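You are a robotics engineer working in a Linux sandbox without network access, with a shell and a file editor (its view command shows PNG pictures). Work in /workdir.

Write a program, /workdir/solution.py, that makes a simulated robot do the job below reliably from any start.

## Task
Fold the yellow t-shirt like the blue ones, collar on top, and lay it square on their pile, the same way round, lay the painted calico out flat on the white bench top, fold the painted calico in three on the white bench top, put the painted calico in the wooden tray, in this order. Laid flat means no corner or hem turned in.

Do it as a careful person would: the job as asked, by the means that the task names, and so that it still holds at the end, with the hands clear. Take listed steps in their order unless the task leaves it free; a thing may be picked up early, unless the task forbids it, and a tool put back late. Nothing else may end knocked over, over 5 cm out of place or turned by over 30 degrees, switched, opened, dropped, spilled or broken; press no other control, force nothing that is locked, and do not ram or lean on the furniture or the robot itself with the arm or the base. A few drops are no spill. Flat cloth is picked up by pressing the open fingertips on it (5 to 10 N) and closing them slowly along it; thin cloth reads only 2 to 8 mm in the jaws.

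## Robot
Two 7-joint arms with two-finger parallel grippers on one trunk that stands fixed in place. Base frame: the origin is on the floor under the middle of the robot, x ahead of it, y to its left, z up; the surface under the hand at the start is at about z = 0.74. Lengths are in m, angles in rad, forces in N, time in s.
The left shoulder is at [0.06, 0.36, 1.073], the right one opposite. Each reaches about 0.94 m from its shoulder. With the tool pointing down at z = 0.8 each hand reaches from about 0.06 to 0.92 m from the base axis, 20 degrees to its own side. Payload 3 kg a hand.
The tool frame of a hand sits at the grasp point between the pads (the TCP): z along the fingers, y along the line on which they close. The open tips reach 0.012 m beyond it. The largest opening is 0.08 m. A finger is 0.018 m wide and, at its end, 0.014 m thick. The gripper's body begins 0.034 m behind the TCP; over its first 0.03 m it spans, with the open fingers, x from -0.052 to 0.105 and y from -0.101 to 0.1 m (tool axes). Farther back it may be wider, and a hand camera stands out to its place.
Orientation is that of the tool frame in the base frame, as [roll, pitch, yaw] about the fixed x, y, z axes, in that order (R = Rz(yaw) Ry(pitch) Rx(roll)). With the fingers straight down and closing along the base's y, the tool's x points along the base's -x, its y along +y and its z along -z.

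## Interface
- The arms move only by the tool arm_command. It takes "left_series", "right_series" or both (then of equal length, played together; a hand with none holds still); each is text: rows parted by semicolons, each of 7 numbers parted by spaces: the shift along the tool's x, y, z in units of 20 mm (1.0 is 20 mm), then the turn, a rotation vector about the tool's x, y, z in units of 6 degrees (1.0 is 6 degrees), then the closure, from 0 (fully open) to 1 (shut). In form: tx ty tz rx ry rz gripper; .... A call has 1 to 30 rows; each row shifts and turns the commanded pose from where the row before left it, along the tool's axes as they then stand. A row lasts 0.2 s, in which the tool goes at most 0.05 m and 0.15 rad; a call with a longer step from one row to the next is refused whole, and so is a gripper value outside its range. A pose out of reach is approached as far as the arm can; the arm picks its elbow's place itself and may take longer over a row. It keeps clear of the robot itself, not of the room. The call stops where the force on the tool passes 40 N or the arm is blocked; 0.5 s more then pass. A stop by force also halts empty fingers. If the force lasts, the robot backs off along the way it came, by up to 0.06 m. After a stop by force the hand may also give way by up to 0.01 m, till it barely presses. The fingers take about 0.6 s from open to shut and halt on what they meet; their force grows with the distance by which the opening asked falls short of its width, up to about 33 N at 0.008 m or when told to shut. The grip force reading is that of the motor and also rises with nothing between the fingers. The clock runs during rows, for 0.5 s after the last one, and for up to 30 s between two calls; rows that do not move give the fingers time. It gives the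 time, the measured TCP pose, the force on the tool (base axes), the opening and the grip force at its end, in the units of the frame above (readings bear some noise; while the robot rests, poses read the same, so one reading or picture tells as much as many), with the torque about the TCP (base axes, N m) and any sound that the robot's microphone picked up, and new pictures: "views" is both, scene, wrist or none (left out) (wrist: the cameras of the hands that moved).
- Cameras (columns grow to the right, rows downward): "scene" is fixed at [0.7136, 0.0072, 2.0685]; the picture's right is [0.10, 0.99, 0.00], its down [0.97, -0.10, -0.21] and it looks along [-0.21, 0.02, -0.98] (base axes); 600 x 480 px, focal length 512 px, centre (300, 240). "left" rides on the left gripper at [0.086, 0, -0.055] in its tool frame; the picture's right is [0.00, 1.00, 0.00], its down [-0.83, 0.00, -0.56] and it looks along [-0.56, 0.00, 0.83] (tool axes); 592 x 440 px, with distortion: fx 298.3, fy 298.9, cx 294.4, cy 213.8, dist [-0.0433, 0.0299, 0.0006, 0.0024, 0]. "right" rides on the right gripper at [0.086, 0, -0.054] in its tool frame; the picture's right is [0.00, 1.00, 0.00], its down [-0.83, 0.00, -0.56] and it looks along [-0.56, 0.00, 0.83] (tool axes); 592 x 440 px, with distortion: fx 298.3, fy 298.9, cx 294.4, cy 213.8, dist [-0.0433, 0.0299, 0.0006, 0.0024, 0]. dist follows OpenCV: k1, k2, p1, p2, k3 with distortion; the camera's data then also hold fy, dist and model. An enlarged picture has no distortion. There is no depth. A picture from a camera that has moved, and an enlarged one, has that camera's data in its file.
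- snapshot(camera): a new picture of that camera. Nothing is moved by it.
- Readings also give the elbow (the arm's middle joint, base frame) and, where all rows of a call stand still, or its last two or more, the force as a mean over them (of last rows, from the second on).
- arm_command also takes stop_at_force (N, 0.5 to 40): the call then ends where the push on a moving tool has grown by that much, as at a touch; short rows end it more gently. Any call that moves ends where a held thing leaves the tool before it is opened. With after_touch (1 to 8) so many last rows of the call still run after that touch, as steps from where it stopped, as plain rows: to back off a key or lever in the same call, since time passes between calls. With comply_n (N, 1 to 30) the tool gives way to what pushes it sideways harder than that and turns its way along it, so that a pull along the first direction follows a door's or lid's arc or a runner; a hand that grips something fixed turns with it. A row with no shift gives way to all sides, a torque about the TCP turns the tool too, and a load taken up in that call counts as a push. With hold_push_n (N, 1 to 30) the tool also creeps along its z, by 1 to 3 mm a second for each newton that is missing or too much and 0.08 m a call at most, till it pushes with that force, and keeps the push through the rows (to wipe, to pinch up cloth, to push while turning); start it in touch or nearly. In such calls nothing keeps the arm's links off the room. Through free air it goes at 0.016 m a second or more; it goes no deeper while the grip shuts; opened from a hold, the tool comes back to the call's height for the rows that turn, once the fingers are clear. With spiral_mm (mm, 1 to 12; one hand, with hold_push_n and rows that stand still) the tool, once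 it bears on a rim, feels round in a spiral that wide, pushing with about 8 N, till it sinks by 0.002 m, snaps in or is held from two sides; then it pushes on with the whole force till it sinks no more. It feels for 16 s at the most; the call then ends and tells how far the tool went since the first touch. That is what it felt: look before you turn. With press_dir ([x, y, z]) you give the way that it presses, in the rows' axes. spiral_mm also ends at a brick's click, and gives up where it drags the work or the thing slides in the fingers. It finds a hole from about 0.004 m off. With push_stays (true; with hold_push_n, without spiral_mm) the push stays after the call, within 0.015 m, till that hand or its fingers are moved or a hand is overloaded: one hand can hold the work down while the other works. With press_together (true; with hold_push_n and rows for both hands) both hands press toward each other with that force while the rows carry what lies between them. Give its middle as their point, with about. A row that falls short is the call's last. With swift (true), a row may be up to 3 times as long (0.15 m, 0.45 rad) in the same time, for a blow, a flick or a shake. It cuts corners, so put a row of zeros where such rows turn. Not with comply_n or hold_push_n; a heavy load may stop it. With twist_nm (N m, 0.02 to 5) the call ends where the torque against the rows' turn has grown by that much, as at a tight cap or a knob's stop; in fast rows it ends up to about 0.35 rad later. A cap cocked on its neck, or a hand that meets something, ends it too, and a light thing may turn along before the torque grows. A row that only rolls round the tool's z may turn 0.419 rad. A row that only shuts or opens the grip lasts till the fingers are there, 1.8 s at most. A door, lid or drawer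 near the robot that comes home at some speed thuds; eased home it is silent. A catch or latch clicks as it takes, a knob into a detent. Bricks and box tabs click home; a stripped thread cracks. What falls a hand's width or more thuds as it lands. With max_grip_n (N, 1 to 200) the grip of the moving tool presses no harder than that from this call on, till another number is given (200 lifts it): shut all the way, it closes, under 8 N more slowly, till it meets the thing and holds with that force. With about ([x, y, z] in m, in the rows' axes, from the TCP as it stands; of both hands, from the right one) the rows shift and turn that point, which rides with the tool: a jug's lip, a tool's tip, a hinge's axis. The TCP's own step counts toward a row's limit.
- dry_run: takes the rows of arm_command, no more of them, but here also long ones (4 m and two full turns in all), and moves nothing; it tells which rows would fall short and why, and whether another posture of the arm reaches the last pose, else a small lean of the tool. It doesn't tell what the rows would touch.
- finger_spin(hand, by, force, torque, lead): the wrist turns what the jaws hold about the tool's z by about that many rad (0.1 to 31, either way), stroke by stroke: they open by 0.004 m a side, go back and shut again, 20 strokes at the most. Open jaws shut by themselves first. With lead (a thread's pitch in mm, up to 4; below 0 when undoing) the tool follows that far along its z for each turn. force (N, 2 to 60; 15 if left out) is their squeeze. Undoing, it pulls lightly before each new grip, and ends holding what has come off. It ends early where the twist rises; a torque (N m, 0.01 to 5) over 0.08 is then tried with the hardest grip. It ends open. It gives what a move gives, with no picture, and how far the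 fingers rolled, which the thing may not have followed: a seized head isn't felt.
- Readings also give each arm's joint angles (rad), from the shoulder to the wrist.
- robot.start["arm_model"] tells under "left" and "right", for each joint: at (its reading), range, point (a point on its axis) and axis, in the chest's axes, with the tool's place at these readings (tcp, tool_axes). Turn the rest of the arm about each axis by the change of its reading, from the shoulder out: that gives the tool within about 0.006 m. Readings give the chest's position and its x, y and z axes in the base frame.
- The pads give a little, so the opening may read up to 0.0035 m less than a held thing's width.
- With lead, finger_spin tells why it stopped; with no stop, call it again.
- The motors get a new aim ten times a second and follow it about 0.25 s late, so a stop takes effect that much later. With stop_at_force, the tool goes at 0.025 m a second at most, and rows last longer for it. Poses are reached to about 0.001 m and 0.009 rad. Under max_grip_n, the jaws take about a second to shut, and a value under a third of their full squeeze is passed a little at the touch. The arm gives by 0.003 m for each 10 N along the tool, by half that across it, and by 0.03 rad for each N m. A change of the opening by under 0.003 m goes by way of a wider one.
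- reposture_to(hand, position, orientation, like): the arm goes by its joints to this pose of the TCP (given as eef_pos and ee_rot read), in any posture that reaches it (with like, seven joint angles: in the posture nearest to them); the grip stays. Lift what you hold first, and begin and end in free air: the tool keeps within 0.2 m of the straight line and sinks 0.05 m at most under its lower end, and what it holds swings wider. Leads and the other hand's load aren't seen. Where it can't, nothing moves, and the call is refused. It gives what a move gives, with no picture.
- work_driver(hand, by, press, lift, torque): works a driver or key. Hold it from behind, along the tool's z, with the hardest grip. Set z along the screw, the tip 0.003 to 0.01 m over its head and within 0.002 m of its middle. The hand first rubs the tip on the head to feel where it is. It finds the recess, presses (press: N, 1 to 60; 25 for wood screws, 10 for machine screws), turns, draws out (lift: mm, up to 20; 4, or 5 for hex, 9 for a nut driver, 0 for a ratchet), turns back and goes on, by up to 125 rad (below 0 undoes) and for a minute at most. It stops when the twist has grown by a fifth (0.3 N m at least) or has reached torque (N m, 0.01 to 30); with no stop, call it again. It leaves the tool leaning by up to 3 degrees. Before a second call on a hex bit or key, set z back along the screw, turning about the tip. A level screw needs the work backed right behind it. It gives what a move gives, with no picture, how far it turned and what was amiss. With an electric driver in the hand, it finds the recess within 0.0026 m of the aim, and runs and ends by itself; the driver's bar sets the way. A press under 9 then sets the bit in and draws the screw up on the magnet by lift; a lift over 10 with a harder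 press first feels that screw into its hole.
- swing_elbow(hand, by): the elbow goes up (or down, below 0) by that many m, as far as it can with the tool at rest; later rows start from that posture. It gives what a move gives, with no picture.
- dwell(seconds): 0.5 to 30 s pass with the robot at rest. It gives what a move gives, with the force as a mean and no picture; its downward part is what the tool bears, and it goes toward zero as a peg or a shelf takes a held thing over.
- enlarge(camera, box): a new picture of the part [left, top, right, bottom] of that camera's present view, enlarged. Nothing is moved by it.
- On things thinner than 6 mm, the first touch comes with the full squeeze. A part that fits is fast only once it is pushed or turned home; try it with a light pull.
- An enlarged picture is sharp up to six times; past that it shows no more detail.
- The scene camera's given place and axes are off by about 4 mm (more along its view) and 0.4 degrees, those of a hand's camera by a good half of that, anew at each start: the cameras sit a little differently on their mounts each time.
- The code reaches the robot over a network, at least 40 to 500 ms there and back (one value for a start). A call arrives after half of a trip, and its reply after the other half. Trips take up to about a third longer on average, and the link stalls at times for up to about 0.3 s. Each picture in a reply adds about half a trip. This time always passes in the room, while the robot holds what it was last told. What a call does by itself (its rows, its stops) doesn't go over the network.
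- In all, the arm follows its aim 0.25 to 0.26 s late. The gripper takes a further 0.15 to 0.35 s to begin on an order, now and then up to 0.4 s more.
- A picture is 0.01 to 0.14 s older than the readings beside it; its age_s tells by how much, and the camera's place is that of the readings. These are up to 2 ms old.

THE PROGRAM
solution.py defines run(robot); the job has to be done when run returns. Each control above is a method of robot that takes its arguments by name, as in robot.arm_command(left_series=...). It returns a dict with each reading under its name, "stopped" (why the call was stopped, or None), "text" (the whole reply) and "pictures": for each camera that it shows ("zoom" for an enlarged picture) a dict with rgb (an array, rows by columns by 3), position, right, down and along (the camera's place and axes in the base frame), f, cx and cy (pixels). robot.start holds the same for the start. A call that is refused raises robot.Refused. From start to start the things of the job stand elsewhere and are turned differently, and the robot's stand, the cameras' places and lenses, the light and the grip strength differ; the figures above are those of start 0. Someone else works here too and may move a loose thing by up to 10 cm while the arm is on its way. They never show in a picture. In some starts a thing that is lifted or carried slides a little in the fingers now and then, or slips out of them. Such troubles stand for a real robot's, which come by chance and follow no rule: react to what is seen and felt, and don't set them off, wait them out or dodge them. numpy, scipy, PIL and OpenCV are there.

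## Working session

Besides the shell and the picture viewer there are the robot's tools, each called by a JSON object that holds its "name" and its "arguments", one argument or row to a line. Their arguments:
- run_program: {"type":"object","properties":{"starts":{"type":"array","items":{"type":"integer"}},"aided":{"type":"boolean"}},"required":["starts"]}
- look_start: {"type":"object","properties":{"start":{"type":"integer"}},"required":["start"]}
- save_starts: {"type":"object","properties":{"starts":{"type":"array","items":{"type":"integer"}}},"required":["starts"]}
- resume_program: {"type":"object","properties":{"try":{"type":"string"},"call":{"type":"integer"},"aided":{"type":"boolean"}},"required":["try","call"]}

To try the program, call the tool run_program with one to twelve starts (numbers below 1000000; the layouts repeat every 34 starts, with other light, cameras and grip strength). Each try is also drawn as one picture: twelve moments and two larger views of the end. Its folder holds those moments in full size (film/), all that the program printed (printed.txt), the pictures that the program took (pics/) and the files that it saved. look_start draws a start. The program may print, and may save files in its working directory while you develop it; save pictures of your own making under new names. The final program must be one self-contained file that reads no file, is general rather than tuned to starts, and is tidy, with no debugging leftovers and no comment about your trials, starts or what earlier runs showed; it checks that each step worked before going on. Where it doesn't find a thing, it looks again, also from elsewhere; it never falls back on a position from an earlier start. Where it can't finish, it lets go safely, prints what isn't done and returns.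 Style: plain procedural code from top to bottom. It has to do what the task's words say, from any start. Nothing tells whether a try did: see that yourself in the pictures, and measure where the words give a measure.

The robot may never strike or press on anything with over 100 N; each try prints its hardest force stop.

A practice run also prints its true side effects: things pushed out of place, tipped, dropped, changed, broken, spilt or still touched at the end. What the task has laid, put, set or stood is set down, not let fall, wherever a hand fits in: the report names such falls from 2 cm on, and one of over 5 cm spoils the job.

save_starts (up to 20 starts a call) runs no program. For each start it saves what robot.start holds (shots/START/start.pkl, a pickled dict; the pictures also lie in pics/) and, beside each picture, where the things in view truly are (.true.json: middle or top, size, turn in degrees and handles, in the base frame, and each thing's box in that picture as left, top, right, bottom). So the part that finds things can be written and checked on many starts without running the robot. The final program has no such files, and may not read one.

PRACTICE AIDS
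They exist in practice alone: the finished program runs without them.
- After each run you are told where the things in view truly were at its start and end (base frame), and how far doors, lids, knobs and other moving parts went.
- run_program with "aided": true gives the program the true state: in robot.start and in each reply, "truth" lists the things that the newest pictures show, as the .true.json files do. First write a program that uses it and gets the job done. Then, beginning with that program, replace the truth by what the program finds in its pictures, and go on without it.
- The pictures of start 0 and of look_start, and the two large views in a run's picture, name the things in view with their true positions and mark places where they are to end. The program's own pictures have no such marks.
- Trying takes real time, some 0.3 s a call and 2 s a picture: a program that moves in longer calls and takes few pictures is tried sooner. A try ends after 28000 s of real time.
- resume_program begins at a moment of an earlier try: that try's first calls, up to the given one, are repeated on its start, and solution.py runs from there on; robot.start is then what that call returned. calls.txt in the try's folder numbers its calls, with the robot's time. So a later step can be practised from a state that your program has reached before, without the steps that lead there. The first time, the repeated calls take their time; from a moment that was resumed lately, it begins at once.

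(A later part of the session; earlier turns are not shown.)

```bash
cd /workdir && cat dev/core.py
```

```text
import time
import builtins
import numpy as np
import cv2
from scipy.ndimage import distance_transform_edt, map_coordinates
from scipy.optimize import least_squares
from scipy.spatial.transform import Rotation

TABLE = 0.74
TOUCH = TABLE + 0.0145
HANDS = ('left', 'right')
SIDE = {'left': 1, 'right': -1}
SHOULDER = {h: np.array([0.06, 0.36 * SIDE[h]]) for h in HANDS}
PARK = {h: np.array([0.35, 0.56 * SIDE[h], 1.25]) for h in HANDS}
READY = {h: np.array([0.45, 0.30 * SIDE[h], 0.95]) for h in HANDS}
UP = np.array([0.0, 0.0, 1.0])
S = {}

def print(*a):
    with open('log.txt', 'a') as f: builtins.print(*a, file=f)

def log(tag=''):
    r = S['now']
    print(f"[{tag}] t={r['clock']:.0f}/{time.time()-S['t0']:.0f} n={S['n']}", *[f"| {h[0]} {' '.join('%.3f' % x for x in r[h+'_eef_pos'][:2])} {r[h+'_eef_pos'][2]:.4f} Fz {r[h+'_wrist_force'][2]} gap {r[h+'_finger_gap']*1000:.1f} gf {r[h+'_grip_force']:.0f}" for h in HANDS if r[h+'_eef_pos'][2] < 1.2])

def init(robot):
    S.update(robot=robot, now=robot.start, warp=np.eye(2, 3), t0=time.time(), n=0)
    S['grip'] = {h: float(np.clip(1 - robot.start[h + '_finger_gap'] / 0.08, 0, 1)) for h in HANDS}
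    S['scene'] = robot.start.get('pictures', {}).get('scene') or robot.snapshot(camera='scene')['pictures']['scene']

def truth(name):
    return [t for t in S['robot'].start['truth'] if t['name'] == name]

def unit(a): return np.array([np.cos(a), np.sin(a)])
def perp(e): return np.array([-e[1], e[0]])
def angle(e): return np.arctan2(e[1], e[0])
def xyz(p, z): return np.array([p[0], p[1], z], float)
def reach(h, p): return np.linalg.norm(np.asarray(p)[:2] - SHOULDER[h])

def tool(yaw=0.0, lean=(0, 0)):
    tip = Rotation.from_rotvec(np.radians([lean[1], -lean[0], 0.0]))
    return (tip * Rotation.from_euler('z', yaw, degrees=True)).as_matrix() @ np.diag([-1.0, 1.0, -1.0])

def pose(h):
    return np.array(S['now'][h + '_eef_pos'], float), Rotation.from_euler('xyz', S['now'][h + '_ee_rot']).as_matrix()

def gap(h): return S['now'][h + '_finger_gap']
def closure(w): return float(np.clip(1 - w / 0.08, 0, 1))

def state(h):
    """[x, y, z, yaw, lean x, lean y, closure]"""
    p, R = pose(h)
    z = R[:, 2]
    lean = np.degrees(np.arccos(np.clip(-z[2], -1, 1))) * z[:2] / max(np.linalg.norm(z[:2]), 1e-9)
    flat = tool(0, lean).T @ R
    yaw = -np.degrees(np.arctan2(flat[1, 0], flat[0, 0]))
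    q = S['now'][h + '_joint angles']
    guess = SIDE[h] * np.degrees(q[6] - q[0] - q[2])
    return np.r_[p, yaw + 360 * np.round((guess - yaw) / 360), lean, S['grip'][h]]

def spot(p, z, yaw=0.0, grip=1.0, lean=(0, 0)):
    return np.r_[p[0], p[1], z, yaw, lean, grip]

def send(paths, **options):
    """Plays one state per row; rows that are too long are split."""
    full = {h: np.vstack([state(h), paths[h]]) for h in paths}
    need = np.max([np.maximum(np.linalg.norm(np.diff(a[:, :3], axis=0), axis=1) / 0.047,
                              np.linalg.norm(np.diff(a[:, 3:6], axis=0), axis=1) / 8.0) for a in full.values()], axis=0)
    t = np.concatenate([[0]] + [i + np.arange(1, n + 1) / n for i, n in enumerate(np.maximum(np.ceil(need), 1).astype(int))])
    full = {h: np.column_stack([np.interp(t, np.arange(len(a)), c) for c in a.T]) for h, a in full.items()}
    views = options.pop('views', None)
    for i in range(0, len(t) - 1, 30):
        args = dict(options)
        for h, a in full.items():
            part = a[i:i + 31]
            R = [tool(s[3], s[4:6]) for s in part]
            rows = [np.r_[R[k].T @ (part[k + 1, :3] - part[k, :3]) / 0.02, np.degrees(Rotation.from_matrix(R[k].T @ R[k + 1]).as_rotvec()) / 6, np.clip(part[k + 1, 6], 0, 1)] for k in range(len(part) - 1)]
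            args[h + '_series'] = '; '.join(' '.join(f'{x:.4f}' for x in row) for row in rows)
            S['grip'][h] = rows[-1][6]
        if views and i + 31 >= len(t): args['views'] = views
        S['now'] = S['robot'].arm_command(**args); S['n'] += 1
        for l in S['now']['text'].split('\n'):
            if 'reach' in l: print('REACH', l[:5], l[l.find('(row'):][:110])
        if S['now']['stopped']:
            print('STOP', S['now']['stopped'][:130])
            return False
    return True

def route(h, a, b, n):
    """n states from a to b; the way bends round the arm's own shoulder."""
    out = a + np.arange(1, n + 1)[:, None] / n * (b - a)
    d = out[:, :2] - SHOULDER[h]
    r = np.linalg.norm(d, axis=1, keepdims=True)
    least = np.minimum(0.34, np.linspace(reach(h, a), reach(h, b), n + 1)[1:, None])
    out[:, :2] = SHOULDER[h] + d * np.maximum(r, least) / r
    return out

def move(ways, step=0.045, settle=0, **options):
    at = {h: state(h) for h in ways}
    paths = {h: [] for h in ways}
    for k in range(len(next(iter(ways.values())))):
        n = int(np.ceil(max(max(np.linalg.norm((ways[h][k] - at[h])[:3]) / step, np.linalg.norm((ways[h][k] - at[h])[3:6]) / 7.5, 0.1) for h in ways)))
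        for h in ways:
            paths[h] += list(route(h, at[h], ways[h][k], n))
            at[h] = ways[h][k]
    return send({h: np.array(p + [p[-1]] * settle) for h, p in paths.items()}, **options)

def staged(goals):
    """The goals, raised a little, and with two close hands drawn apart."""
    out = {h: s.copy() for h, s in goals.items()}
    for h in out:
        out[h][2] = max(out[h][2], 0.88)
    if len(out) == 2:
        d = goals['left'][:2] - goals['right'][:2]
        extra = max(0, 0.33 - np.linalg.norm(d)) / 2
        for h in out:
            out[h][:2] += SIDE[h] * extra * d / np.linalg.norm(d)
    for h, s in out.items():
        r = reach(h, s)
        s[:2] = SHOULDER[h] + (s[:2] - SHOULDER[h]) * np.clip(r, 0.32, 0.78) / r
    return out

def approach(goals, **options):
    mid = staged(goals)
    ways = {}
    for h, s in goals.items():
        first = np.r_[READY[h], s[3] * 0.7, 0, 0, s[6]] if pose(h)[0][2] > 1.12 else mid[h]
        ways[h] = [first, mid[h], s]
    return move(ways, settle=2, **options)

def park():
    busy = {h: state(h) for h in HANDS if np.linalg.norm(pose(h)[0] - PARK[h]) > 0.03}
    if busy:
        mid = staged(busy)
        move({h: [np.r_[s[:2], max(s[2], 0.82), s[3:]], mid[h], np.r_[READY[h], s[3] * 0.7, 0, 0, s[6]], np.r_[PARK[h], 0, 0, 0, s[6]]] for h, s in busy.items()})
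    for h in HANDS:
        q = S['now'][h + '_joint angles']
        if abs(q[2]) > 0.6 or np.linalg.norm(pose(h)[0] - PARK[h]) > 0.03: print('POSTURE', h, q, pose(h)[0])

def yaw_along(n, near):
    y = np.degrees(angle(n)) - 90
    return y + 180 * np.round((near - y) / 180)

# ---------------------------------------------------------------- seeing
def project(pic, P):
    d = np.asarray(P, float) - np.asarray(pic['position'])
    z = d @ np.asarray(pic['along'])
    x, y = (d @ np.asarray(pic[k]) / np.maximum(z, 1e-3) for k in ('right', 'down'))
    if pic.get('dist') is not None:
        x, y = np.clip(x, -2, 2), np.clip(y, -2, 2)
        k1, k2, p1, p2, k3 = pic['dist']
        r2 = x * x + y * y
        s = 1 + r2 * (k1 + r2 * (k2 + r2 * k3))
        x, y = x * s + 2 * p1 * x * y + p2 * (r2 + 2 * x * x), y * s + p1 * (r2 + 2 * y * y) + 2 * p2 * x * y
    return pic['cx'] + pic['f'] * x, pic['cy'] + pic.get('fy', pic['f']) * y, z

def sample(pic, xy, z):
    on_hand = pic.get('dist') is not None
    q = xy if on_hand else xy @ S['warp'][:, :2].T + S['warp'][:, 2]
    u, v, d = project(pic, np.dstack([q, np.full(xy.shape[:2], z)]))
    H, W = pic['rgb'].shape[:2]
    ok = (d > 0.02) & (u > 1) & (u < W - 1) & (v > 1) & (v < (0.62 * H if on_hand else H - 1))
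    rgb = cv2.remap(np.ascontiguousarray(pic['rgb']), (u - 0.5).astype('f4'), (v - 0.5).astype('f4'), cv2.INTER_LINEAR, borderMode=cv2.BORDER_REPLICATE)
    l = np.log(cv2.GaussianBlur(rgb.astype('f4'), (0, 0), 1.0) + 6)
    return {'rgb': rgb, 'ok': ok, 'xy': xy, 'rg': l[..., 0] - l[..., 1], 'gb': l[..., 1] - l[..., 2], 'g': l[..., 1]}

def top_view(pic, box, z=TABLE + 0.002):
    return sample(pic, np.dstack(np.meshgrid(np.arange(box[0], box[1], 0.001), np.arange(box[2], box[3], 0.001), indexing='ij')), z)

def enlarged(box):
    u, v, _ = project(S['scene'], [[x, y, TABLE] for x in box[:2] for y in box[2:]])
    H, W = S['scene']['rgb'].shape[:2]
    S['n'] += 1
    return S['robot'].enlarge(camera='scene', box=[int(max(0, u.min())), int(max(0, v.min())), int(min(W, u.max())), int(min(H, v.max()))])['pictures']['zoom']

def survey(box, z=TABLE + 0.002):
    park()
    return top_view(enlarged(box), box, z)

def blob(mask, opening=5):
    m = cv2.morphologyEx(mask.astype('u1'), cv2.MORPH_OPEN, np.ones((opening, opening)))
    outlines, _ = cv2.findContours(m, cv2.RETR_EXTERNAL, cv2.CHAIN_APPROX_NONE)
    out = np.zeros_like(m)
    if outlines:
        cv2.drawContours(out, [max(outlines, key=cv2.contourArea)], -1, 1, -1)
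    return out > 0

def is_yellow(view):
    return view['ok'] & (view['gb'] > 0.60) & (view['rg'] > 0.08) & (view['rg'] < 0.42 * view['gb'])

def yellow(view): return blob(is_yellow(view), 7)

def rim(mask, view, margin=4):
    edge = mask & ~cv2.erode(mask.astype('u1'), np.ones((3, 3))).astype(bool)
    return view['xy'][edge & (cv2.erode(view['ok'].astype('u1'), np.ones((2 * margin + 1,) * 2), borderValue=0) > 0)]

def calibrate(scene_pic, hand_pics, box):
    S['warp'] = np.eye(2, 3)
    sv = top_view(scene_pic, box)
    m = yellow(sv)
    field = np.where(m, 1 - distance_transform_edt(m), distance_transform_edt(~m))
    mid = sv['xy'][m].mean(0)
    pts = np.vstack([rim(yellow(v), v)[::3] for v in (top_view(p, box) for p in hand_pics)])
    def warp_of(p):
        A = np.array([[1 + p[2], -p[3]], [p[3], 1 + p[2]]])
        return np.c_[A, mid - A @ mid + p[:2]]
    def miss(p):
        w = warp_of(p)
        d = map_coordinates(field, ((pts @ w[:, :2].T + w[:, 2] - [box[0], box[2]]) * 1000).T, order=1, mode='nearest') - p[4]
        return np.r_[np.sign(d) * np.sqrt(np.log1p((d / 3) ** 2) * 60 / len(d)), p[2] / 0.003, p[3] / 0.005, p[4]]
    S['warp'] = warp_of(least_squares(miss, np.zeros(5), x_scale=[0.001, 0.001, 0.003, 0.003, 1]).x)

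def edges(P, eu, lo=0.15, hi=0.85):
    for _ in range(3):
        uv = np.c_[P @ eu, P @ perp(eu)]
        out, slopes, weights = [], [], []
        for k in (0, 1):
            a, b = uv[:, k], uv[:, 1 - k]
            b0, b1 = np.percentile(b, [0.5, 99.5])
            t = b0 + np.linspace(lo, hi, 21) * (b1 - b0)
            cuts = [a[np.abs(b - x) < 0.002] for x in t]
            t = np.array([x for x, c in zip(t, cuts) if len(c)])
            for pick in (np.min, np.max):
                e = np.array([pick(c) for c in cuts if len(c)])
                i, j = np.triu_indices(len(t), 3)
                slopes.append(np.median((e[j] - e[i]) / (t[j] - t[i])) * (1 if k else -1))
                weights.append(np.ptp(t) ** 2 / (0.001 + np.std(e - np.polyval(np.polyfit(t, e, 1), t))) ** 2)
                out.append(np.median(e))
        used, eu = eu, unit(angle(eu) + np.average(slopes, weights=weights))
    return used, out

def edge_shift(pic, p, n, z, test, span=0.03):
    """How far along n from p the cloth's edge lies in a hand picture; None if not seen."""
    a, b = np.arange(-span - 0.012, span + 0.006, 0.001), np.arange(-0.009, 0.0095, 0.001)
    view = sample(pic, p + a[:, None, None] * n + b[None, :, None] * perp(n), z)
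    if view['ok'].mean() < 0.9: return None
    on = test(view).mean(1)
    score = [on[i - 12:i].mean() - on[i:i + 6].mean() for i in range(12, len(a) - 5)]
    i = int(np.argmax(score))
    return a[i + 12] - 0.0005 if score[i] > 0.6 else None

# ---------------------------------------------------------------- handling
def pinch(at, bite=0.028, margin=0.010, thick=0.0, force=7, rows=2, carry=0.0, tilt=0, test=is_yellow, views=None):
    """at: hand -> (edge point, outward normal, yaw hint)."""
    w = bite + margin
    goals = {h: spot(p + n * (margin - w / 2), TOUCH + thick + 0.05, yaw_along(n, y), closure(w), -tilt * n) for h, (p, n, y) in at.items()}
    approach(goals, views='wrist')
    for h, (p, n, y) in at.items():
        d = edge_shift(S['now']['pictures'][h], p, n, TABLE + 0.002 + thick / 3, test) if test else None
        print('edge shift', h, d if d is None else round(d, 4))
        goals[h][:2] += (d or 0) * n
    move({h: [s - np.r_[0, 0, 0.035, 0, 0, 0, 0], s - np.r_[0, 0, 0.047, 0, 0, 0, 0]] for h, s in goals.items()}, step=0.02)
    paths = {}
    for h, (p, n, y) in at.items():
        s = state(h)
        shut = s.copy(); shut[6] = 1; shut[:2] -= carry * n * (w / 2 - 0.002)
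        paths[h] = np.array([s] * (7 + int(thick / 0.003)) + [s + (shut - s) * k / rows for k in range(1, rows + 1)] + ([shut] if carry else []))
    send(paths, hold_push_n=force, **({'views': views} if views else {})); log('pinched')
    return all(gap(h) > 0.0008 for h in at)

def let_go(ahead, opening=0.03, sweep=0.025):
    paths = {}
    for h, n in ahead.items():
        s = state(h); s[6] = closure(opening)
        paths[h] = np.array([s + np.r_[n * sweep * a, b, 0, 0, 0, 0] for a, b in ((0, 0.0005), (0, 0.001), (0, 0.0015), (0, 0.002), (0.33, 0.003), (0.66, 0.004), (1, 0.008), (1.2, 0.025), (1.2, 0.06))])
    send(paths)

def sure_pinch(at, **kw):
    for k in range(3):
        if pinch(at, **kw): return True
        let_go({h: at[h][1] for h in at}, sweep=0.0)
        kw.update(carry=0, rows=2, margin=0.0, bite=0.032, force=9)
    return False

def slide(at, motion, n, force=4, thick=0.004, opening=0.06):
    goals = {h: spot(p, TOUCH + thick + 0.04, y, closure(opening)) for h, (p, y) in at.items()}
    approach(goals)
    move({h: [s - np.r_[0, 0, 0.038, 0, 0, 0, 0]] for h, s in goals.items()}, step=0.02)
    paths = {}
    for h in at:
        s = state(h)
        paths[h] = np.array([s] * (6 + int(thick / 0.003)) + [np.r_[q, s[2], y, s[4:]] for q, y in (motion(*at[h], k / n) for k in range(1, n + 1))])
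    send(paths, hold_push_n=force); log('slid')
```

```bash
cd /workdir && cat dev/e7.py; cat dev/mk.sh; cat dev/rect.py; cat dev/mont.py
```

```text
SYM = dict(bite=0.028, margin=0.010, rows=2)
ON = dict(bite=0.032, margin=-0.004, rows=2)
CAR = dict(bite=0.028, margin=0.010, rows=5, carry=1.0)
CON = dict(bite=0.030, margin=-0.002, rows=5, carry=1.0)
ONE = dict(bite=0.024, margin=0.008, rows=1)
VARS = {
 0: (SYM, 'H2', 'F1'), 13: (ON, 'H1', 'F1'), 34: (CAR, 'C2', 'spin'), 19: (CON, 'H2', 'Z'), 24: (ONE, 'C1', 'spin'),
 2: (CAR, 'H2', 'F1t'), 36: (CON, 'C2', 'Z'), 70: (ONE, 'H2', 'F2'), 14: (SYM, 'C2', 'Zt'), 26: (ON, 'C2', 'spint')}
def run(robot):
    init(robot)
    PP, half, tr = VARS[start_id(robot)]
    print('variant', PP, half, tr)
    pile = max(truth('folded blue t-shirt'), key=lambda t: t['centre'][2])
    pc = np.array(pile['centre'][:2]); pu = unit(np.radians(pile['yaw'] + 90)); pv = perp(pu)
    move({h: [spot((0.45, 0.22 * SIDE[h]), 1.08, 0, 0)] for h in HANDS}, settle=2, views='wrist')
    hp = [S['now']['pictures'][h] for h in HANDS]
    park()
    box = (0.19, 0.88, -0.28, 0.45)
    pic = enlarged(box); calibrate(pic, hp, box)
    v = top_view(pic, box); P = v['xy'][yellow(v)]
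    f = 0.092; H = 0.55
    def look():
        v = survey(box); return v['xy'][yellow(v)]
    eu = np.array([1.0, 0])
    for s in (1, -1):
        u = P @ eu
        eu, (u0, _, v0, v1) = edges(P[u < u.min() + 0.22], eu); ev = perp(eu)
        c = v0 + 0.1665
        print('frame', np.round([np.degrees(angle(eu)), u0, v0, v1, v1 - c], 3))
        W = lambda a, b: (u0 + a) * eu + (c + b) * ev
        hem, slv = ('right', 'left') if s == 1 else ('left', 'right')
        ns = -0.53 * eu + 0.85 * s * ev
        B = np.array([0.337, 0.26]) + 0.022 * np.array([-0.85, -0.53])
        at = {hem: (W(0.022, s * 0.1665), s * ev, 0), slv: (W(B[0], s * B[1]), ns, 0)}
        sure_pinch(at, views='wrist', **PP)
        paths, ahead = {}, {}
        drag = (1 - PP.get('carry', 0)) * 0.016
        for h in at:
            p = pose(h)[0]; d = s * (p[:2] @ ev - c) - f - drag; n = at[h][1]; n2 = n - 2 * (n @ ev) * ev
            y0, y1 = yaw_along(n, 0), yaw_along(n2, 0); ahead[h] = n2
            paths[h] = np.array([spot(p[:2] - s * ev * (d - 0.003) * (1 - np.cos(t)), 0.756 + 0.007 * t / np.pi + H * d * np.sin(t), y0 + (y1 - y0) * (1 - np.cos(t)) / 2) for t in np.linspace(0, np.pi, 15)[1:]])
        send(paths); log('folded')
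        let_go(ahead)
        P = look()
        if s == 1:
            dv = 0.06 * ev + max(0, 0.31 - u0) * eu
            slide({'right': (W(0.09, 0.03), 0), 'left': (W(0.37, -0.08), 0)}, lambda p, y, t: (p + t * dv, y), 6)
            P = look()
    def measure(name):
        e, (a, b, c0, c1) = edges(P, eu)
        print(name, np.round([np.degrees(angle(e)), b - a, np.ptp(P @ e), c1 - c0, np.ptp(P @ perp(e))], 3))
        return e, perp(e), a, b, c0, c1
    eu, ev, u0, u1, v0, v1 = measure('strip'); c = (v0 + v1) / 2
    W = lambda a, b: a * eu + (c + b) * ev
    if W(u0, 0)[1] > 0.09:
        dv = np.array([0, 0.04 - W(u0, 0)[1]])
        slide({'left': (W(u0 + 0.08, 0), 0), 'right': (W(u0 + 0.36, 0), 0)}, lambda p, y, t: (p + t * dv, y), 6, thick=0.008)
        P = look(); eu, ev, u0, u1, v0, v1 = measure('strip'); c = (v0 + v1) / 2
    u1 = (P @ eu).max()
    sg = -1 if half[0] == 'H' else 1
    e = u0 if sg < 0 else u1 - 0.014
    if half[1] == '2': at = {'left': (W(e, 0.07), sg * eu, -90), 'right': (W(e, -0.07), sg * eu, 90)}
    else: at = {'right': (W(e, 0), sg * eu, 90)}
    sure_pinch(at, thick=0.004, views='wrist', **PP)
    mid = (u1 - 0.226 if sg < 0 else u0 + 0.222) + sg * drag
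    paths = {}
    for h in at:
        s0 = state(h); p = s0[:3]; d = abs(p[:2] @ eu - mid)
        paths[h] = np.array([spot(p[:2] - sg * eu * (d - 0.004) * (1 - np.cos(t)), 0.757 + 0.014 * t / np.pi + 0.6 * d * np.sin(t), s0[3]) for t in np.linspace(0, np.pi, 19)[1:]])
    send(paths); log('halved')
    let_go({h: -sg * eu for h in at})
    P = look()
    eu, ev, u0, u1, v0, v1 = measure('packet')
    if tr.startswith('spin'):
        ctr = (u0 + u1) / 2 * eu + (v0 + v1) / 2 * ev
        goal = np.array([0.48, 0.0])
        slide({'right': (ctr, -45)}, lambda p, y, t: (p + t * (goal - ctr), y + 180 * t), 24, thick=0.016, opening=0.08)
        P = look(); eu, ev, u0, u1, v0, v1 = measure('packet')
    c = (v0 + v1) / 2
    top = 0.782 + 0.014
    def drape(hs, offs, n, length, yaws, lean=(0, 0)):
        hang = length - 0.028
        def at(h, a, z, l): return spot(pc + n * a + offs[h], z, yaws[h], 1.0, np.array(lean) * l)
        move({h: [at(h, -length / 2 - 0.01, top + hang + 0.035, 1)] for h in hs}, step=0.03, views='scene'); log('over')
        send({h: np.array([at(h, -length / 2 - 0.01 + (hang + 0.01) * t, top + 0.008 + hang * (1 - t ** 1.4), 1 - t) for t in np.linspace(0, 1, 16)]) for h in hs}); log('draped')
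        let_go({h: n for h in hs})
    def lift(hs, n, length):
        paths = {}
        for h in hs:
            s0 = state(h)
            paths[h] = np.array([spot(s0[:2] - n * length * 0.7 * t, s0[2] + (length + 0.05) * t, s0[3]) for t in np.linspace(0, 1, 13)[1:]])
        send(paths); log('lifted')
    Q = dict(PP, bite=PP['bite'] + 0.008, thick=0.016, tilt=8 if tr.endswith('t') else 0, views='wrist')
    wd = v1 - v0
    if tr.startswith('F1'):
        sure_pinch({'right': (W((u0 + u1) / 2, wd / 2), ev, 0)}, **Q)
        lift(['right'], ev, wd)
        drape(['right'], {'right': 0}, -pv, wd, {'right': yaw_along(pv, 0)})
    elif tr == 'F2':
        sure_pinch({'right': (W(u0 + 0.04, wd / 2), ev, 0)}, **Q)
        lift(['right'], ev, wd)
        drape(['right'], {'right': -0.07 * pu}, -pv, wd, {'right': yaw_along(pv, 0)})
    elif tr.startswith('Z'):
        sure_pinch({'right': (W(u0, 0), -eu, -90) if sg < 0 else (W(u1, 0), eu, -90)}, **Q)
        lift(['right'], sg * eu, 0.225)
        move({'right': [spot([0.52, -0.1], pose('right')[0][2], 0)]}, step=0.03)
        drape(['right'], {'right': 0}, -pu, 0.225, {'right': yaw_along(pu, 90)})
    else:
        sure_pinch({'right': (W((u0 + u1) / 2, -wd / 2), -ev, 0)}, **Q)
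        lift(['right'], -ev, wd)
        drape(['right'], {'right': 0}, -pv, wd, {'right': yaw_along(pv, 0)})
    park(); enlarged((pc[0] - 0.2, pc[0] + 0.2, pc[1] - 0.2, pc[1] + 0.2)); log('end')
#!/bin/bash
# builds an experiment: mk.sh files...
cd /workdir
python3 - <<'P' > dev/_ids.py
import pickle,os
d={}
for s in sorted(map(int,os.listdir('shots'))):
    p=pickle.load(open(f'shots/{s}/start.pkl','rb'))
    d[tuple(p['left_eef_pos'][:2]+p['right_eef_pos'][:1])]=s
print('IDS =',d)
print('''def start_id(robot):
    k=robot.start['left_eef_pos'][:2]+robot.start['right_eef_pos'][:1]
    return IDS[min(IDS,key=lambda q:sum(abs(a-b) for a,b in zip(q,k)))]
''')
P
cat dev/_ids.py "$@" > solution.py; python3 -m py_compile solution.py; date
import sys,json,numpy as np,cv2
sys.path.insert(0,'/workdir/dev')
from lib0 import project
def load(f):
    p=json.load(open(f[:-4]+'.json')); p['rgb']=cv2.imread(f)[:,:,::-1].copy()
    for k in ('position','right','down','along'): p[k]=np.array(p[k])
    return p
def rect(p,x0,x1,y0,y1,z=0.743,res=0.001,grid=True):
    X,Y=np.meshgrid(np.arange(x1,x0,-res),np.arange(y1,y0,-res),indexing='ij')
    u,v,d=project(p,np.stack([X,Y,np.full_like(X,z)],-1))
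    u[d<0.01]=-9
    im=cv2.remap(p['rgb'],(u-0.5).astype('f4'),(v-0.5).astype('f4'),cv2.INTER_LINEAR)
    if grid:
        o=im.copy()
        for x in np.arange(np.ceil(x0*20)/20,x1,0.05):
            r=int(round((x1-x)/res)); cv2.line(o,(0,r),(9999,r),(0,0,255),1); cv2.putText(im,f'{x:.2f}',(0,r),0,0.35,(255,0,0))
        for y in np.arange(np.ceil(y0*20)/20,y1,0.05):
            c=int(round((y1-y)/res)); cv2.line(o,(c,0),(c,9999),(0,0,255),1); cv2.putText(im,f'{y:.2f}',(c,10),0,0.35,(255,0,0))
        im=cv2.addWeighted(im,0.8,o,0.2,0)
    return im
if __name__=='__main__':
    out=sys.argv[1]; cols=int(sys.argv[2]); box=[float(a) for a in sys.argv[3].split(',')]; ims=[]
    for f in sys.argv[4:]:
        im=rect(load(f),*box); cv2.putText(im,f.split('/')[1]+' '+f.split('/')[-1],(30,25),0,0.45,(255,0,0)); ims.append(im)
    while len(ims)%cols: ims.append(ims[0]*0)
    cv2.imwrite(out,np.vstack([np.hstack(ims[i:i+cols]) for i in range(0,len(ims),cols)])[:,:,::-1])
import sys,glob
from PIL import Image, ImageDraw
out=sys.argv[1]; cols=int(sys.argv[2]); w=int(sys.argv[3]); fs=sys.argv[4:]
ims=[Image.open(f).convert('RGB') for f in fs]
h=max(int(i.height*w/i.width) for i in ims)
M=Image.new('RGB',(cols*w,h*((len(ims)+cols-1)//cols)))
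for k,(i,f) in enumerate(zip(ims,fs)):
    j=i.resize((w,int(i.height*w/i.width)),Image.LANCZOS); ImageDraw.Draw(j).text((3,3),f.split('/')[1][:14]+' '+f.split('/')[-1],fill=(255,0,0)); M.paste(j,((k%cols)*w,(k//cols)*h))
M.save(out)
```

{"name": "run_program", "arguments": {
  "starts": [0,13,34,19,24,2,36,70,14,26],
  "aided": true
}}

```text
start 0: the program ran to its end; ended at 128 s after 38 calls; force stops 0; side effects: none; picture: runs/010_start0/film.png
truly, at the start (base frame, m): yellow t-shirt middle [0.478, 0.02, 0.742]; painted calico middle [0.676, -0.444, 0.741]; white bench top top [0.547, 0.0, 0.74], turned -90.0 degrees; calico tray top [0.384, 0.477, 0.745], turned -3.0 degrees; folded blue t-shirt middle [0.354, -0.372, 0.771], turned -93.0 degrees; folded blue t-shirt middle [0.353, -0.371, 0.75], turned -95.0 degrees
truly, at the end (base frame, m): yellow t-shirt middle [0.35, -0.342, 0.786]; painted calico middle [0.676, -0.444, 0.741]; white bench top top [0.547, 0.0, 0.74], turned -90.0 degrees; calico tray top [0.384, 0.477, 0.745], turned -3.0 degrees

start 13: the program ran to its end; ended at 133 s after 38 calls; force stops 0; side effects: none; picture: runs/010_start13/film.png
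truly, at the start (base frame, m): yellow t-shirt middle [0.478, 0.02, 0.742]; painted calico middle [0.652, -0.435, 0.741]; white bench top top [0.547, 0.0, 0.74], turned -90.0 degrees; folded blue t-shirt middle [0.35, -0.357, 0.771], turned -89.0 degrees; folded blue t-shirt middle [0.348, -0.354, 0.75], turned -92.0 degrees
truly, at the end (base frame, m): yellow t-shirt middle [0.347, -0.33, 0.788]; painted calico middle [0.652, -0.435, 0.741]; white bench top top [0.547, 0.0, 0.74], turned -90.0 degrees; calico tray top [0.446, 0.476, 0.745], turned -178.0 degrees

start 34: the program ran to its end; ended at 151 s after 44 calls; force stops 0; side effects: none; picture: runs/010_start34/film.png
truly, at the start (base frame, m): yellow t-shirt middle [0.478, 0.02, 0.742]; painted calico middle [0.676, -0.444, 0.741]; white bench top top [0.547, 0.0, 0.74], turned -90.0 degrees; calico tray top [0.384, 0.477, 0.745], turned -3.0 degrees; folded blue t-shirt middle [0.354, -0.372, 0.771], turned -93.0 degrees; folded blue t-shirt middle [0.353, -0.371, 0.75], turned -95.0 degrees
truly, at the end (base frame, m): yellow t-shirt middle [0.33, -0.342, 0.794]; painted calico middle [0.676, -0.444, 0.741]; white bench top top [0.547, 0.0, 0.74], turned -90.0 degrees; calico tray top [0.384, 0.477, 0.745], turned -3.0 degrees

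start 19: the program ran to its end; ended at 145 s after 44 calls; force stops 0; side effects: painted tee is still touched; picture: runs/010_start19/film.png
truly, at the start (base frame, m): yellow t-shirt middle [0.528, 0.07, 0.742]; painted calico middle [0.724, -0.364, 0.741]; white bench top top [0.597, 0.05, 0.74], turned -90.0 degrees; calico tray top [0.494, 0.529, 0.745], turned 2.0 degrees; folded blue t-shirt middle [0.402, -0.321, 0.771], turned -89.0 degrees; folded blue t-shirt middle [0.4, -0.317, 0.75], turned -91.0 degrees; wooden tray middle [0.494, 0.529, 0.752], turned 2.0 degrees
truly, at the end (base frame, m): yellow t-shirt middle [0.383, -0.32, 0.8]; painted calico middle [0.724, -0.364, 0.741]; white bench top top [0.597, 0.05, 0.74], turned -90.0 degrees; calico tray top [0.494, 0.529, 0.745], turned 2.0 degrees; folded blue t-shirt middle [0.402, -0.321, 0.771], turned -89.0 degrees; folded blue t-shirt middle [0.4, -0.317, 0.75], turned -91.0 degrees

start 24: the program ran to its end; ended at 161 s after 49 calls; force stops 0; side effects: none; picture: runs/010_start24/film.png
truly, at the start (base frame, m): yellow t-shirt middle [0.528, 0.07, 0.742]; painted calico middle [0.704, -0.391, 0.741]; white bench top top [0.597, 0.05, 0.74], turned -90.0 degrees; calico tray top [0.551, 0.478, 0.745], turned -167.0 degrees; folded blue t-shirt middle [0.409, -0.319, 0.771], turned -88.0 degrees; wooden tray middle [0.551, 0.478, 0.752], turned -167.0 degrees
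truly, at the end (base frame, m): yellow t-shirt middle [0.388, -0.238, 0.773]; painted calico middle [0.704, -0.391, 0.741]; white bench top top [0.597, 0.05, 0.74], turned -90.0 degrees; calico tray top [0.551, 0.478, 0.745], turned -167.0 degrees

start 2: the program ran to its end; ended at 129 s after 38 calls; force stops 0; side effects: none; picture: runs/010_start2/film.png
truly, at the start (base frame, m): yellow t-shirt middle [0.528, 0.02, 0.742]; painted calico middle [0.672, -0.416, 0.751]; white bench top top [0.597, 0.0, 0.74], turned -90.0 degrees; calico tray top [0.732, 0.457, 0.745], turned 2.0 degrees; folded blue t-shirt middle [0.397, -0.367, 0.771], turned -89.0 degrees; folded blue t-shirt middle [0.395, -0.364, 0.75], turned -92.0 degrees; wooden tray middle [0.732, 0.457, 0.752], turned 2.0 degrees
truly, at the end (base frame, m): yellow t-shirt middle [0.389, -0.36, 0.796]; painted calico middle [0.672, -0.416, 0.751]; white bench top top [0.597, 0.0, 0.74], turned -90.0 degrees; calico tray top [0.732, 0.457, 0.745], turned 2.0 degrees

start 36: the program ran to its end; ended at 118 s after 39 calls; force stops 0; side effects: painted tee is still touched; picture: runs/010_start36/film.png
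truly, at the start (base frame, m): yellow t-shirt middle [0.528, 0.02, 0.742]; painted calico middle [0.672, -0.416, 0.751]; white bench top top [0.597, 0.0, 0.74], turned -90.0 degrees; calico tray top [0.732, 0.457, 0.745], turned 2.0 degrees; folded blue t-shirt middle [0.397, -0.367, 0.771], turned -89.0 degrees; wooden tray middle [0.732, 0.457, 0.752], turned 2.0 degrees
truly, at the end (base frame, m): yellow t-shirt middle [0.423, -0.331, 0.793]; painted calico middle [0.672, -0.416, 0.751]; white bench top top [0.597, 0.0, 0.74], turned -90.0 degrees; calico tray top [0.732, 0.457, 0.745], turned 2.0 degrees; folded blue t-shirt middle [0.397, -0.367, 0.771], turned -89.0 degrees; folded blue t-shirt middle [0.395, -0.364, 0.75], turned -92.0 degrees

start 70: the program ran to its end; ended at 138 s after 42 calls; force stops 0; side effects: none; picture: runs/010_start70/film.png
truly, at the start (base frame, m): yellow t-shirt middle [0.528, 0.02, 0.742]; painted calico middle [0.672, -0.416, 0.751]; white bench top top [0.597, 0.0, 0.74], turned -90.0 degrees; calico tray top [0.732, 0.457, 0.745], turned 2.0 degrees; folded blue t-shirt middle [0.397, -0.367, 0.771], turned -89.0 degrees
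truly, at the end (base frame, m): yellow t-shirt middle [0.329, -0.308, 0.785]; painted calico middle [0.672, -0.416, 0.751]; white bench top top [0.597, 0.0, 0.74], turned -90.0 degrees; calico tray top [0.732, 0.457, 0.745], turned 2.0 degrees

start 14: the program ran to its end; ended at 146 s after 44 calls; force stops 0; side effects: painted tee is still touched; picture: runs/010_start14/film.png
truly, at the start (base frame, m): yellow t-shirt middle [0.528, 0.07, 0.742]; painted calico middle [0.689, -0.356, 0.741]; white bench top top [0.597, 0.05, 0.74], turned -90.0 degrees; calico tray top [0.602, 0.513, 0.745], turned -180.0 degrees; folded blue t-shirt middle [0.402, -0.289, 0.771], turned -93.0 degrees; folded blue t-shirt middle [0.401, -0.288, 0.75], turned -95.0 degrees; wooden tray middle [0.602, 0.513, 0.752], turned -180.0 degrees
truly, at the end (base frame, m): yellow t-shirt middle [0.4, -0.256, 0.793]; painted calico middle [0.689, -0.356, 0.741]; white bench top top [0.597, 0.05, 0.74], turned -90.0 degrees; calico tray top [0.602, 0.513, 0.745], turned -180.0 degrees; folded blue t-shirt middle [0.402, -0.289, 0.771], turned -93.0 degrees; folded blue t-shirt middle [0.401, -0.288, 0.75], turned -95.0 degrees

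start 26: the program ran to its end; ended at 221 s after 58 calls; force stops 0; side effects: none; picture: runs/010_start26/film.png
truly, at the start (base frame, m): yellow t-shirt middle [0.528, 0.07, 0.742]; painted calico middle [0.697, -0.376, 0.741]; white bench top top [0.597, 0.05, 0.74], turned -90.0 degrees; calico tray top [0.485, 0.492, 0.745], turned 18.0 degrees; folded blue t-shirt middle [0.405, -0.313, 0.771], turned -89.0 degrees; folded blue t-shirt middle [0.403, -0.31, 0.75], turned -91.0 degrees; wooden tray middle [0.485, 0.492, 0.752], turned 18.0 degrees
truly, at the end (base frame, m): yellow t-shirt middle [0.411, -0.257, 0.792]; painted calico middle [0.697, -0.376, 0.741]; white bench top top [0.597, 0.05, 0.74], turned -90.0 degrees; calico tray top [0.485, 0.492, 0.745], turned 18.0 degrees
```

```bash
cd /workdir; for s in 0 13 34 19 24; do echo "=== $s"; cut -c1-170 runs/010_start$s/log.txt; done; ls runs/010_start0/pics | tr '\n' ' '
```

```text
=== 0
variant {'bite': 0.028, 'margin': 0.01, 'rows': 2} H2 F1
frame [ 0.     0.246 -0.143  0.187  0.164]
edge shift right -0.0045
edge shift left -0.0015
[pinched] t=21/192 n=6 | l 0.569 0.262 0.7545 Fz 6.9 gap 2.7 gf 33 | r 0.268 0.178 0.7545 Fz 6.2 gap 2.6 gf 16
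[folded] t=24/274 n=7 | l 0.569 0.009 0.7597 Fz 2.9 gap 2.3 gf 33 | r 0.268 0.091 0.7603 Fz 0.5 gap 2.6 gf 15
[slid] t=43/423 n=13 | l 0.680 0.003 0.7548 Fz 4.0 gap 60.0 gf 0 | r 0.401 0.113 0.7566 Fz 5.3 gap 59.7 gf 0
frame [ 0.163  0.308 -0.072  0.192  0.097]
edge shift left 0.0025
edge shift right 0.0005
[pinched] t=58/573 n=18 | l 0.331 -0.066 0.7546 Fz 7.2 gap 4.0 gf 20 | r 0.635 -0.145 0.7545 Fz 7.6 gap 2.4 gf 33
[folded] t=62/676 n=19 | l 0.330 0.035 0.7612 Fz 1.9 gap 4.0 gf 20 | r 0.634 0.116 0.7606 Fz 3.2 gap 2.1 gf 33
strip [0.852 0.432 0.444 0.189 0.192]
edge shift left -0.0025
edge shift right 0.0015
[pinched] t=85/916 n=25 | l 0.318 0.148 0.7563 Fz 6.2 gap 3.4 gf 32 | r 0.315 0.011 0.7564 Fz 6.6 gap 3.9 gf 33
[halved] t=90/1013 n=26 | l 0.681 0.154 0.7664 Fz 1.8 gap 3.4 gf 33 | r 0.688 0.018 0.7669 Fz 4.5 gap 3.9 gf 33
packet [0.77  0.212 0.224 0.193 0.2  ]
edge shift right -0.0025
[pinched] t=110/1243 n=32 | r 0.614 0.163 0.7607 Fz 7.1 gap 5.4 gf 34
[lifted] t=114/1317 n=33 | r 0.614 0.026 0.9998 Fz -0.8 gap 5.3 gf 33
[over] t=117/1380 n=34 | r 0.358 -0.263 0.9928 Fz -1.3 gap 5.3 gf 33
[draped] t=121/1498 n=35 | r 0.352 -0.442 0.8065 Fz 5.1 gap 5.3 gf 34
[end] t=128/1567 n=38
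=== 13
variant {'bite': 0.032, 'margin': -0.004, 'rows': 2} H1 F1
frame [-0.126  0.25  -0.145  0.185  0.164]
edge shift right -0.0015
edge shift left 0.0005
[pinched] t=21/223 n=6 | l 0.580 0.252 0.7551 Fz 6.4 gap 5.7 gf 7 | r 0.272 0.168 0.7545 Fz 7.8 gap 2.0 gf 34
[folded] t=25/360 n=7 | l 0.579 0.009 0.7610 Fz 1.4 gap 5.5 gf 5 | r 0.272 0.094 0.7609 Fz 3.8 gap 2.0 gf 33
[slid] t=42/548 n=13 | l 0.680 -0.001 0.7549 Fz 3.5 gap 60.3 gf 0 | r 0.400 0.110 0.7579 Fz 3.3 gap 60.0 gf 0
frame [ 1.475  0.307 -0.091  0.158  0.082]
edge shift left 0.0015
edge shift right 0.0045
[pinched] t=62/797 n=18 | l 0.334 -0.065 0.7548 Fz 7.6 gap 3.6 gf 9 | r 0.639 -0.145 0.7546 Fz 6.5 gap 3.5 gf 6
[folded] t=66/915 n=19 | l 0.332 0.012 0.7609 Fz 2.0 gap 3.3 gf 8 | r 0.632 0.108 0.7614 Fz 4.8 gap 2.9 gf 5
strip [4.159 0.427 0.437 0.182 0.189]
edge shift right 0.0045
[pinched] t=92/1192 n=25 | r 0.313 0.068 0.7550 Fz 7.6 gap 3.8 gf 7
[halved] t=96/1355 n=26 | r 0.664 0.092 0.7691 Fz 1.1 gap 3.5 gf 6
packet [3.211 0.222 0.232 0.181 0.192]
edge shift right 0.0005
[pinched] t=115/1547 n=32 | r 0.604 0.164 0.7607 Fz 7.2 gap 6.3 gf 21
[lifted] t=118/1611 n=33 | r 0.612 0.038 0.9893 Fz -1.0 gap 6.2 gf 21
[over] t=121/1663 n=34 | r 0.347 -0.256 0.9839 Fz -1.0 gap 6.2 gf 20
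[draped] t=125/1727 n=35 | r 0.354 -0.421 0.8054 Fz 8.5 gap 6.5 gf 21
[end] t=133/1780 n=38
=== 34
variant {'bite': 0.028, 'margin': 0.01, 'rows': 5, 'carry': 1.0} C2 spin
frame [ 0.     0.246 -0.146  0.184  0.164]
edge shift right -0.0015
edge shift left -0.0005
[pinched] t=18/116 n=6 | l 0.579 0.248 0.7543 Fz 7.7 gap 2.4 gf 43 | r 0.267 0.160 0.7545 Fz 6.7 gap 2.5 gf 43
[folded] t=22/195 n=7 | l 0.577 -0.018 0.7600 Fz 3.9 gap 2.0 gf 43 | r 0.266 0.070 0.7612 Fz 1.8 gap 2.6 gf 43
[slid] t=42/354 n=13 | l 0.679 -0.000 0.7550 Fz 2.9 gap 60.4 gf 0 | r 0.401 0.110 0.7564 Fz 4.4 gap 59.5 gf 0
frame [-0.483  0.308 -0.078  0.174  0.085]
edge shift left 0.0015
edge shift right -0.0015
[pinched] t=59/481 n=18 | l 0.328 -0.058 0.7544 Fz 7.1 gap 3.0 gf 43 | r 0.641 -0.140 0.7542 Fz 7.2 gap 2.2 gf 43
[folded] t=63/608 n=19 | l 0.328 0.041 0.7594 Fz 0.5 gap 3.0 gf 43 | r 0.641 0.116 0.7600 Fz 2.9 gap 2.2 gf 43
strip [0.685 0.43  0.443 0.174 0.179]
edge shift left 0.0065
edge shift right 0.0075
[pinched] t=84/784 n=25 | l 0.719 0.151 0.7570 Fz 6.9 gap 1.7 gf 43 | r 0.721 0.009 0.7570 Fz 6.9 gap 1.4 gf 42
[halved] t=89/1137 n=26 | l 0.356 0.148 0.7668 Fz 2.6 gap 1.7 gf 44 | r 0.358 0.005 0.7690 Fz 1.1 gap 1.3 gf 42
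packet [1.19  0.129 0.213 0.179 0.184]
[slid] t=113/1526 n=33 | r 0.479 -0.000 0.7607 Fz 3.9 gap 79.8 gf 0
POSTURE right [-2.492, 1.037, 2.443, 2.173, -0.604, 1.82, 0.073] [ 0.3471 -0.562   1.2456]
packet [-3.615  0.138  0.219  0.185  0.19 ]
edge shift right 0.0015
[pinched] t=131/1647 n=38 | r 0.471 -0.059 0.7604 Fz 7.2 gap 5.8 gf 30
[lifted] t=134/1696 n=39 | r 0.478 0.070 0.9929 Fz -1.7 gap 5.8 gf 30
[over] t=138/1731 n=40 | r 0.361 -0.269 0.9868 Fz -1.4 gap 5.8 gf 29
[draped] t=142/1794 n=41 | r 0.353 -0.436 0.8045 Fz 7.1 gap 5.8 gf 30
[end] t=151/1850 n=44
=== 19
variant {'bite': 0.03, 'margin': -0.002, 'rows': 5, 'carry': 1.0} H2 Z
frame [ 0.     0.292 -0.095  0.234  0.163]
edge shift right -0.0015
edge shift left -0.0035
[pinched] t=17/129 n=6 | l 0.627 0.294 0.7550 Fz 6.3 gap 4.3 gf 4 | r 0.314 0.210 0.7548 Fz 7.4 gap 3.6 gf 3
[folded] t=21/220 n=7 | l 0.627 0.039 0.7616 Fz 2.4 gap 3.6 gf 3 | r 0.313 0.121 0.7609 Fz 1.9 gap 1.4 gf 27
[slid] t=39/369 n=13 | l 0.680 0.051 0.7549 Fz 4.6 gap 59.8 gf 0 | r 0.400 0.162 0.7566 Fz 3.3 gap 60.4 gf 0
frame [ 0.164  0.315 -0.029  0.228  0.09 ]
edge shift left 0.0025
edge shift right -0.0085
[pinched] t=55/501 n=18 | l 0.338 -0.004 0.7548 Fz 7.0 gap 2.6 gf 26 | r 0.653 -0.077 0.7547 Fz 6.4 gap 5.2 gf 3
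[folded] t=59/617 n=19 | l 0.338 0.092 0.7607 Fz 0.8 gap 2.6 gf 26 | r 0.652 0.165 0.7621 Fz 3.2 gap 1.8 gf 26
strip [0.65  0.425 0.437 0.17  0.174]
[slid] t=80/798 n=25 | l 0.396 0.041 0.7572 Fz 3.1 gap 59.5 gf 0 | r 0.676 0.046 0.7580 Fz 3.0 gap 59.7 gf 0
strip [1.17  0.428 0.44  0.17  0.176]
edge shift left -0.0075
edge shift right -0.0055
[pinched] t=96/903 n=30 | l 0.348 0.110 0.7564 Fz 6.5 gap 3.3 gf 4 | r 0.348 -0.026 0.7562 Fz 7.8 gap 2.8 gf 16
[halved] t=100/1002 n=31 | l 0.696 0.120 0.7679 Fz 2.0 gap 3.2 gf 4 | r 0.703 -0.018 0.7694 Fz 0.7 gap 2.8 gf 16
packet [3.123 0.221 0.232 0.175 0.18 ]
edge shift right -0.0045
[pinched] t=125/1299 n=37 | r 0.563 0.044 0.7579 Fz 7.4 gap 7.1 gf 22
[lifted] t=128/1394 n=38 | r 0.719 0.053 1.0292 Fz -1.0 gap 6.8 gf 21
[over] t=135/1536 n=40 | r 0.525 -0.318 1.0266 Fz -0.8 gap 5.4 gf 18
[draped] t=141/1645 n=41 | r 0.318 -0.326 0.8061 Fz 8.0 gap 5.8 gf 18
REACH right (row 7: joint 4 at its end (1 is at the shoulder); short by 0.011 m and 0.0 rad)
REACH right (row 1: joint 4 at its end (1 is at the shoulder); short by 0.01 m and 0.0 rad)
POSTURE right [-0.948, -0.824, 1.684, 3.033, 1.578, 0.815, -2.393] [ 0.3026 -0.3252  0.8106]
[end] t=144/1700 n=44 | r 0.303 -0.325 0.8106 Fz 0.2 gap 29.7 gf 0
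=== 24
variant {'bite': 0.024, 'margin': 0.008, 'rows': 1} C1 spin
frame [ 0.     0.292 -0.097  0.235  0.166]
edge shift right 0.0005
edge shift left -0.0035
[pinched] t=18/109 n=6 | l 0.620 0.306 0.7544 Fz 6.6 gap 2.2 gf 45 | r 0.316 0.231 0.7546 Fz 5.6 gap 0.9 gf 45
[folded] t=22/202 n=7 | l 0.620 0.055 0.7592 Fz 3.8 gap 2.1 gf 45 | r 0.315 0.130 0.7598 Fz 0.3 gap 0.9 gf 45
[slid] t=41/356 n=13 | l 0.680 0.048 0.7550 Fz 2.9 gap 60.3 gf 0 | r 0.401 0.159 0.7563 Fz 3.4 gap 59.5 gf 0
frame [ 0.367  0.313 -0.024  0.247  0.104]
edge shift left 0.0025
edge shift right -0.0125
[pinched] t=57/463 n=18 | l 0.336 -0.016 0.7547 Fz 7.3 gap 2.4 gf 45 | r 0.641 -0.084 0.7545 Fz 7.2 gap 1.9 gf 45
[folded] t=61/583 n=19 | l 0.335 0.084 0.7604 Fz 0.4 gap 2.4 gf 45 | r 0.639 0.154 0.7595 Fz 7.1 gap 2.0 gf 45
strip [2.804 0.428 0.442 0.199 0.209]
[slid] t=82/787 n=25 | l 0.389 0.044 0.7563 Fz 3.8 gap 60.3 gf 0 | r 0.668 0.059 0.7572 Fz 4.2 gap 60.0 gf 0
strip [3.035 0.429 0.441 0.198 0.208]
edge shift right 0.0025
[pinched] t=98/876 n=30 | r 0.726 0.064 0.7540 Fz 6.4 gap 1.8 gf 46
[halved] t=103/953 n=31 | r 0.370 0.045 0.7692 Fz 0.1 gap 1.8 gf 44
packet [3.059 0.18  0.23  0.209 0.211]
[slid] t=127/1227 n=38 | r 0.479 0.002 0.7590 Fz 4.9 gap 79.7 gf 0
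POSTURE right [-2.484, 1.044, 2.445, 2.175, -0.611, 1.826, 0.077] [ 0.3466 -0.5623  1.2457]
packet [-10.541   0.204   0.24    0.211   0.213]
edge shift right -0.0015
[pinched] t=143/1382 n=43 | r 0.453 -0.090 0.7606 Fz 7.6 gap 1.3 gf 46
[lifted] t=147/1448 n=44 | r 0.481 0.056 1.0183 Fz -1.2 gap 1.3 gf 45
[over] t=149/1493 n=45 | r 0.403 -0.205 1.0131 Fz -0.6 gap 1.2 gf 46
[draped] t=154/1569 n=46 | r 0.413 -0.395 0.8033 Fz -0.5 gap 1.2 gf 45
POSTURE right [-2.403, 1.075, 2.435, 2.143, -0.639, 1.883, 0.122] [ 0.3481 -0.5601  1.2508]
[end] t=161/1617 n=49
000_left.json 000_left.png 000_right.json 000_right.png 000_scene.json 000_scene.png 001_left.json 001_left.png 001_right.json 001_right.png 004_zoom.json 004_zoom.png 005_left.json 005_left.png 005_right.json 005_right.png 008_left.json 008_left.png 008_right.json 008_right.png 015_zoom.json 015_zoom.png 022_zoom.json 022_zoom.png 023_left.json 023_left.png 023_right.json 023_right.png 026_left.json 026_left.png 026_right.json 026_right.png 033_zoom.json 033_zoom.png 034_left.json 034_left.png 034_right.json 034_right.png 037_left.json 037_left.png 037_right.json 037_right.png 043_zoom.json 043_zoom.png 044_right.json 044_right.png 047_right.json 047_right.png 050_scene.json 050_scene.png 055_zoom.json 055_zoom.png 
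```

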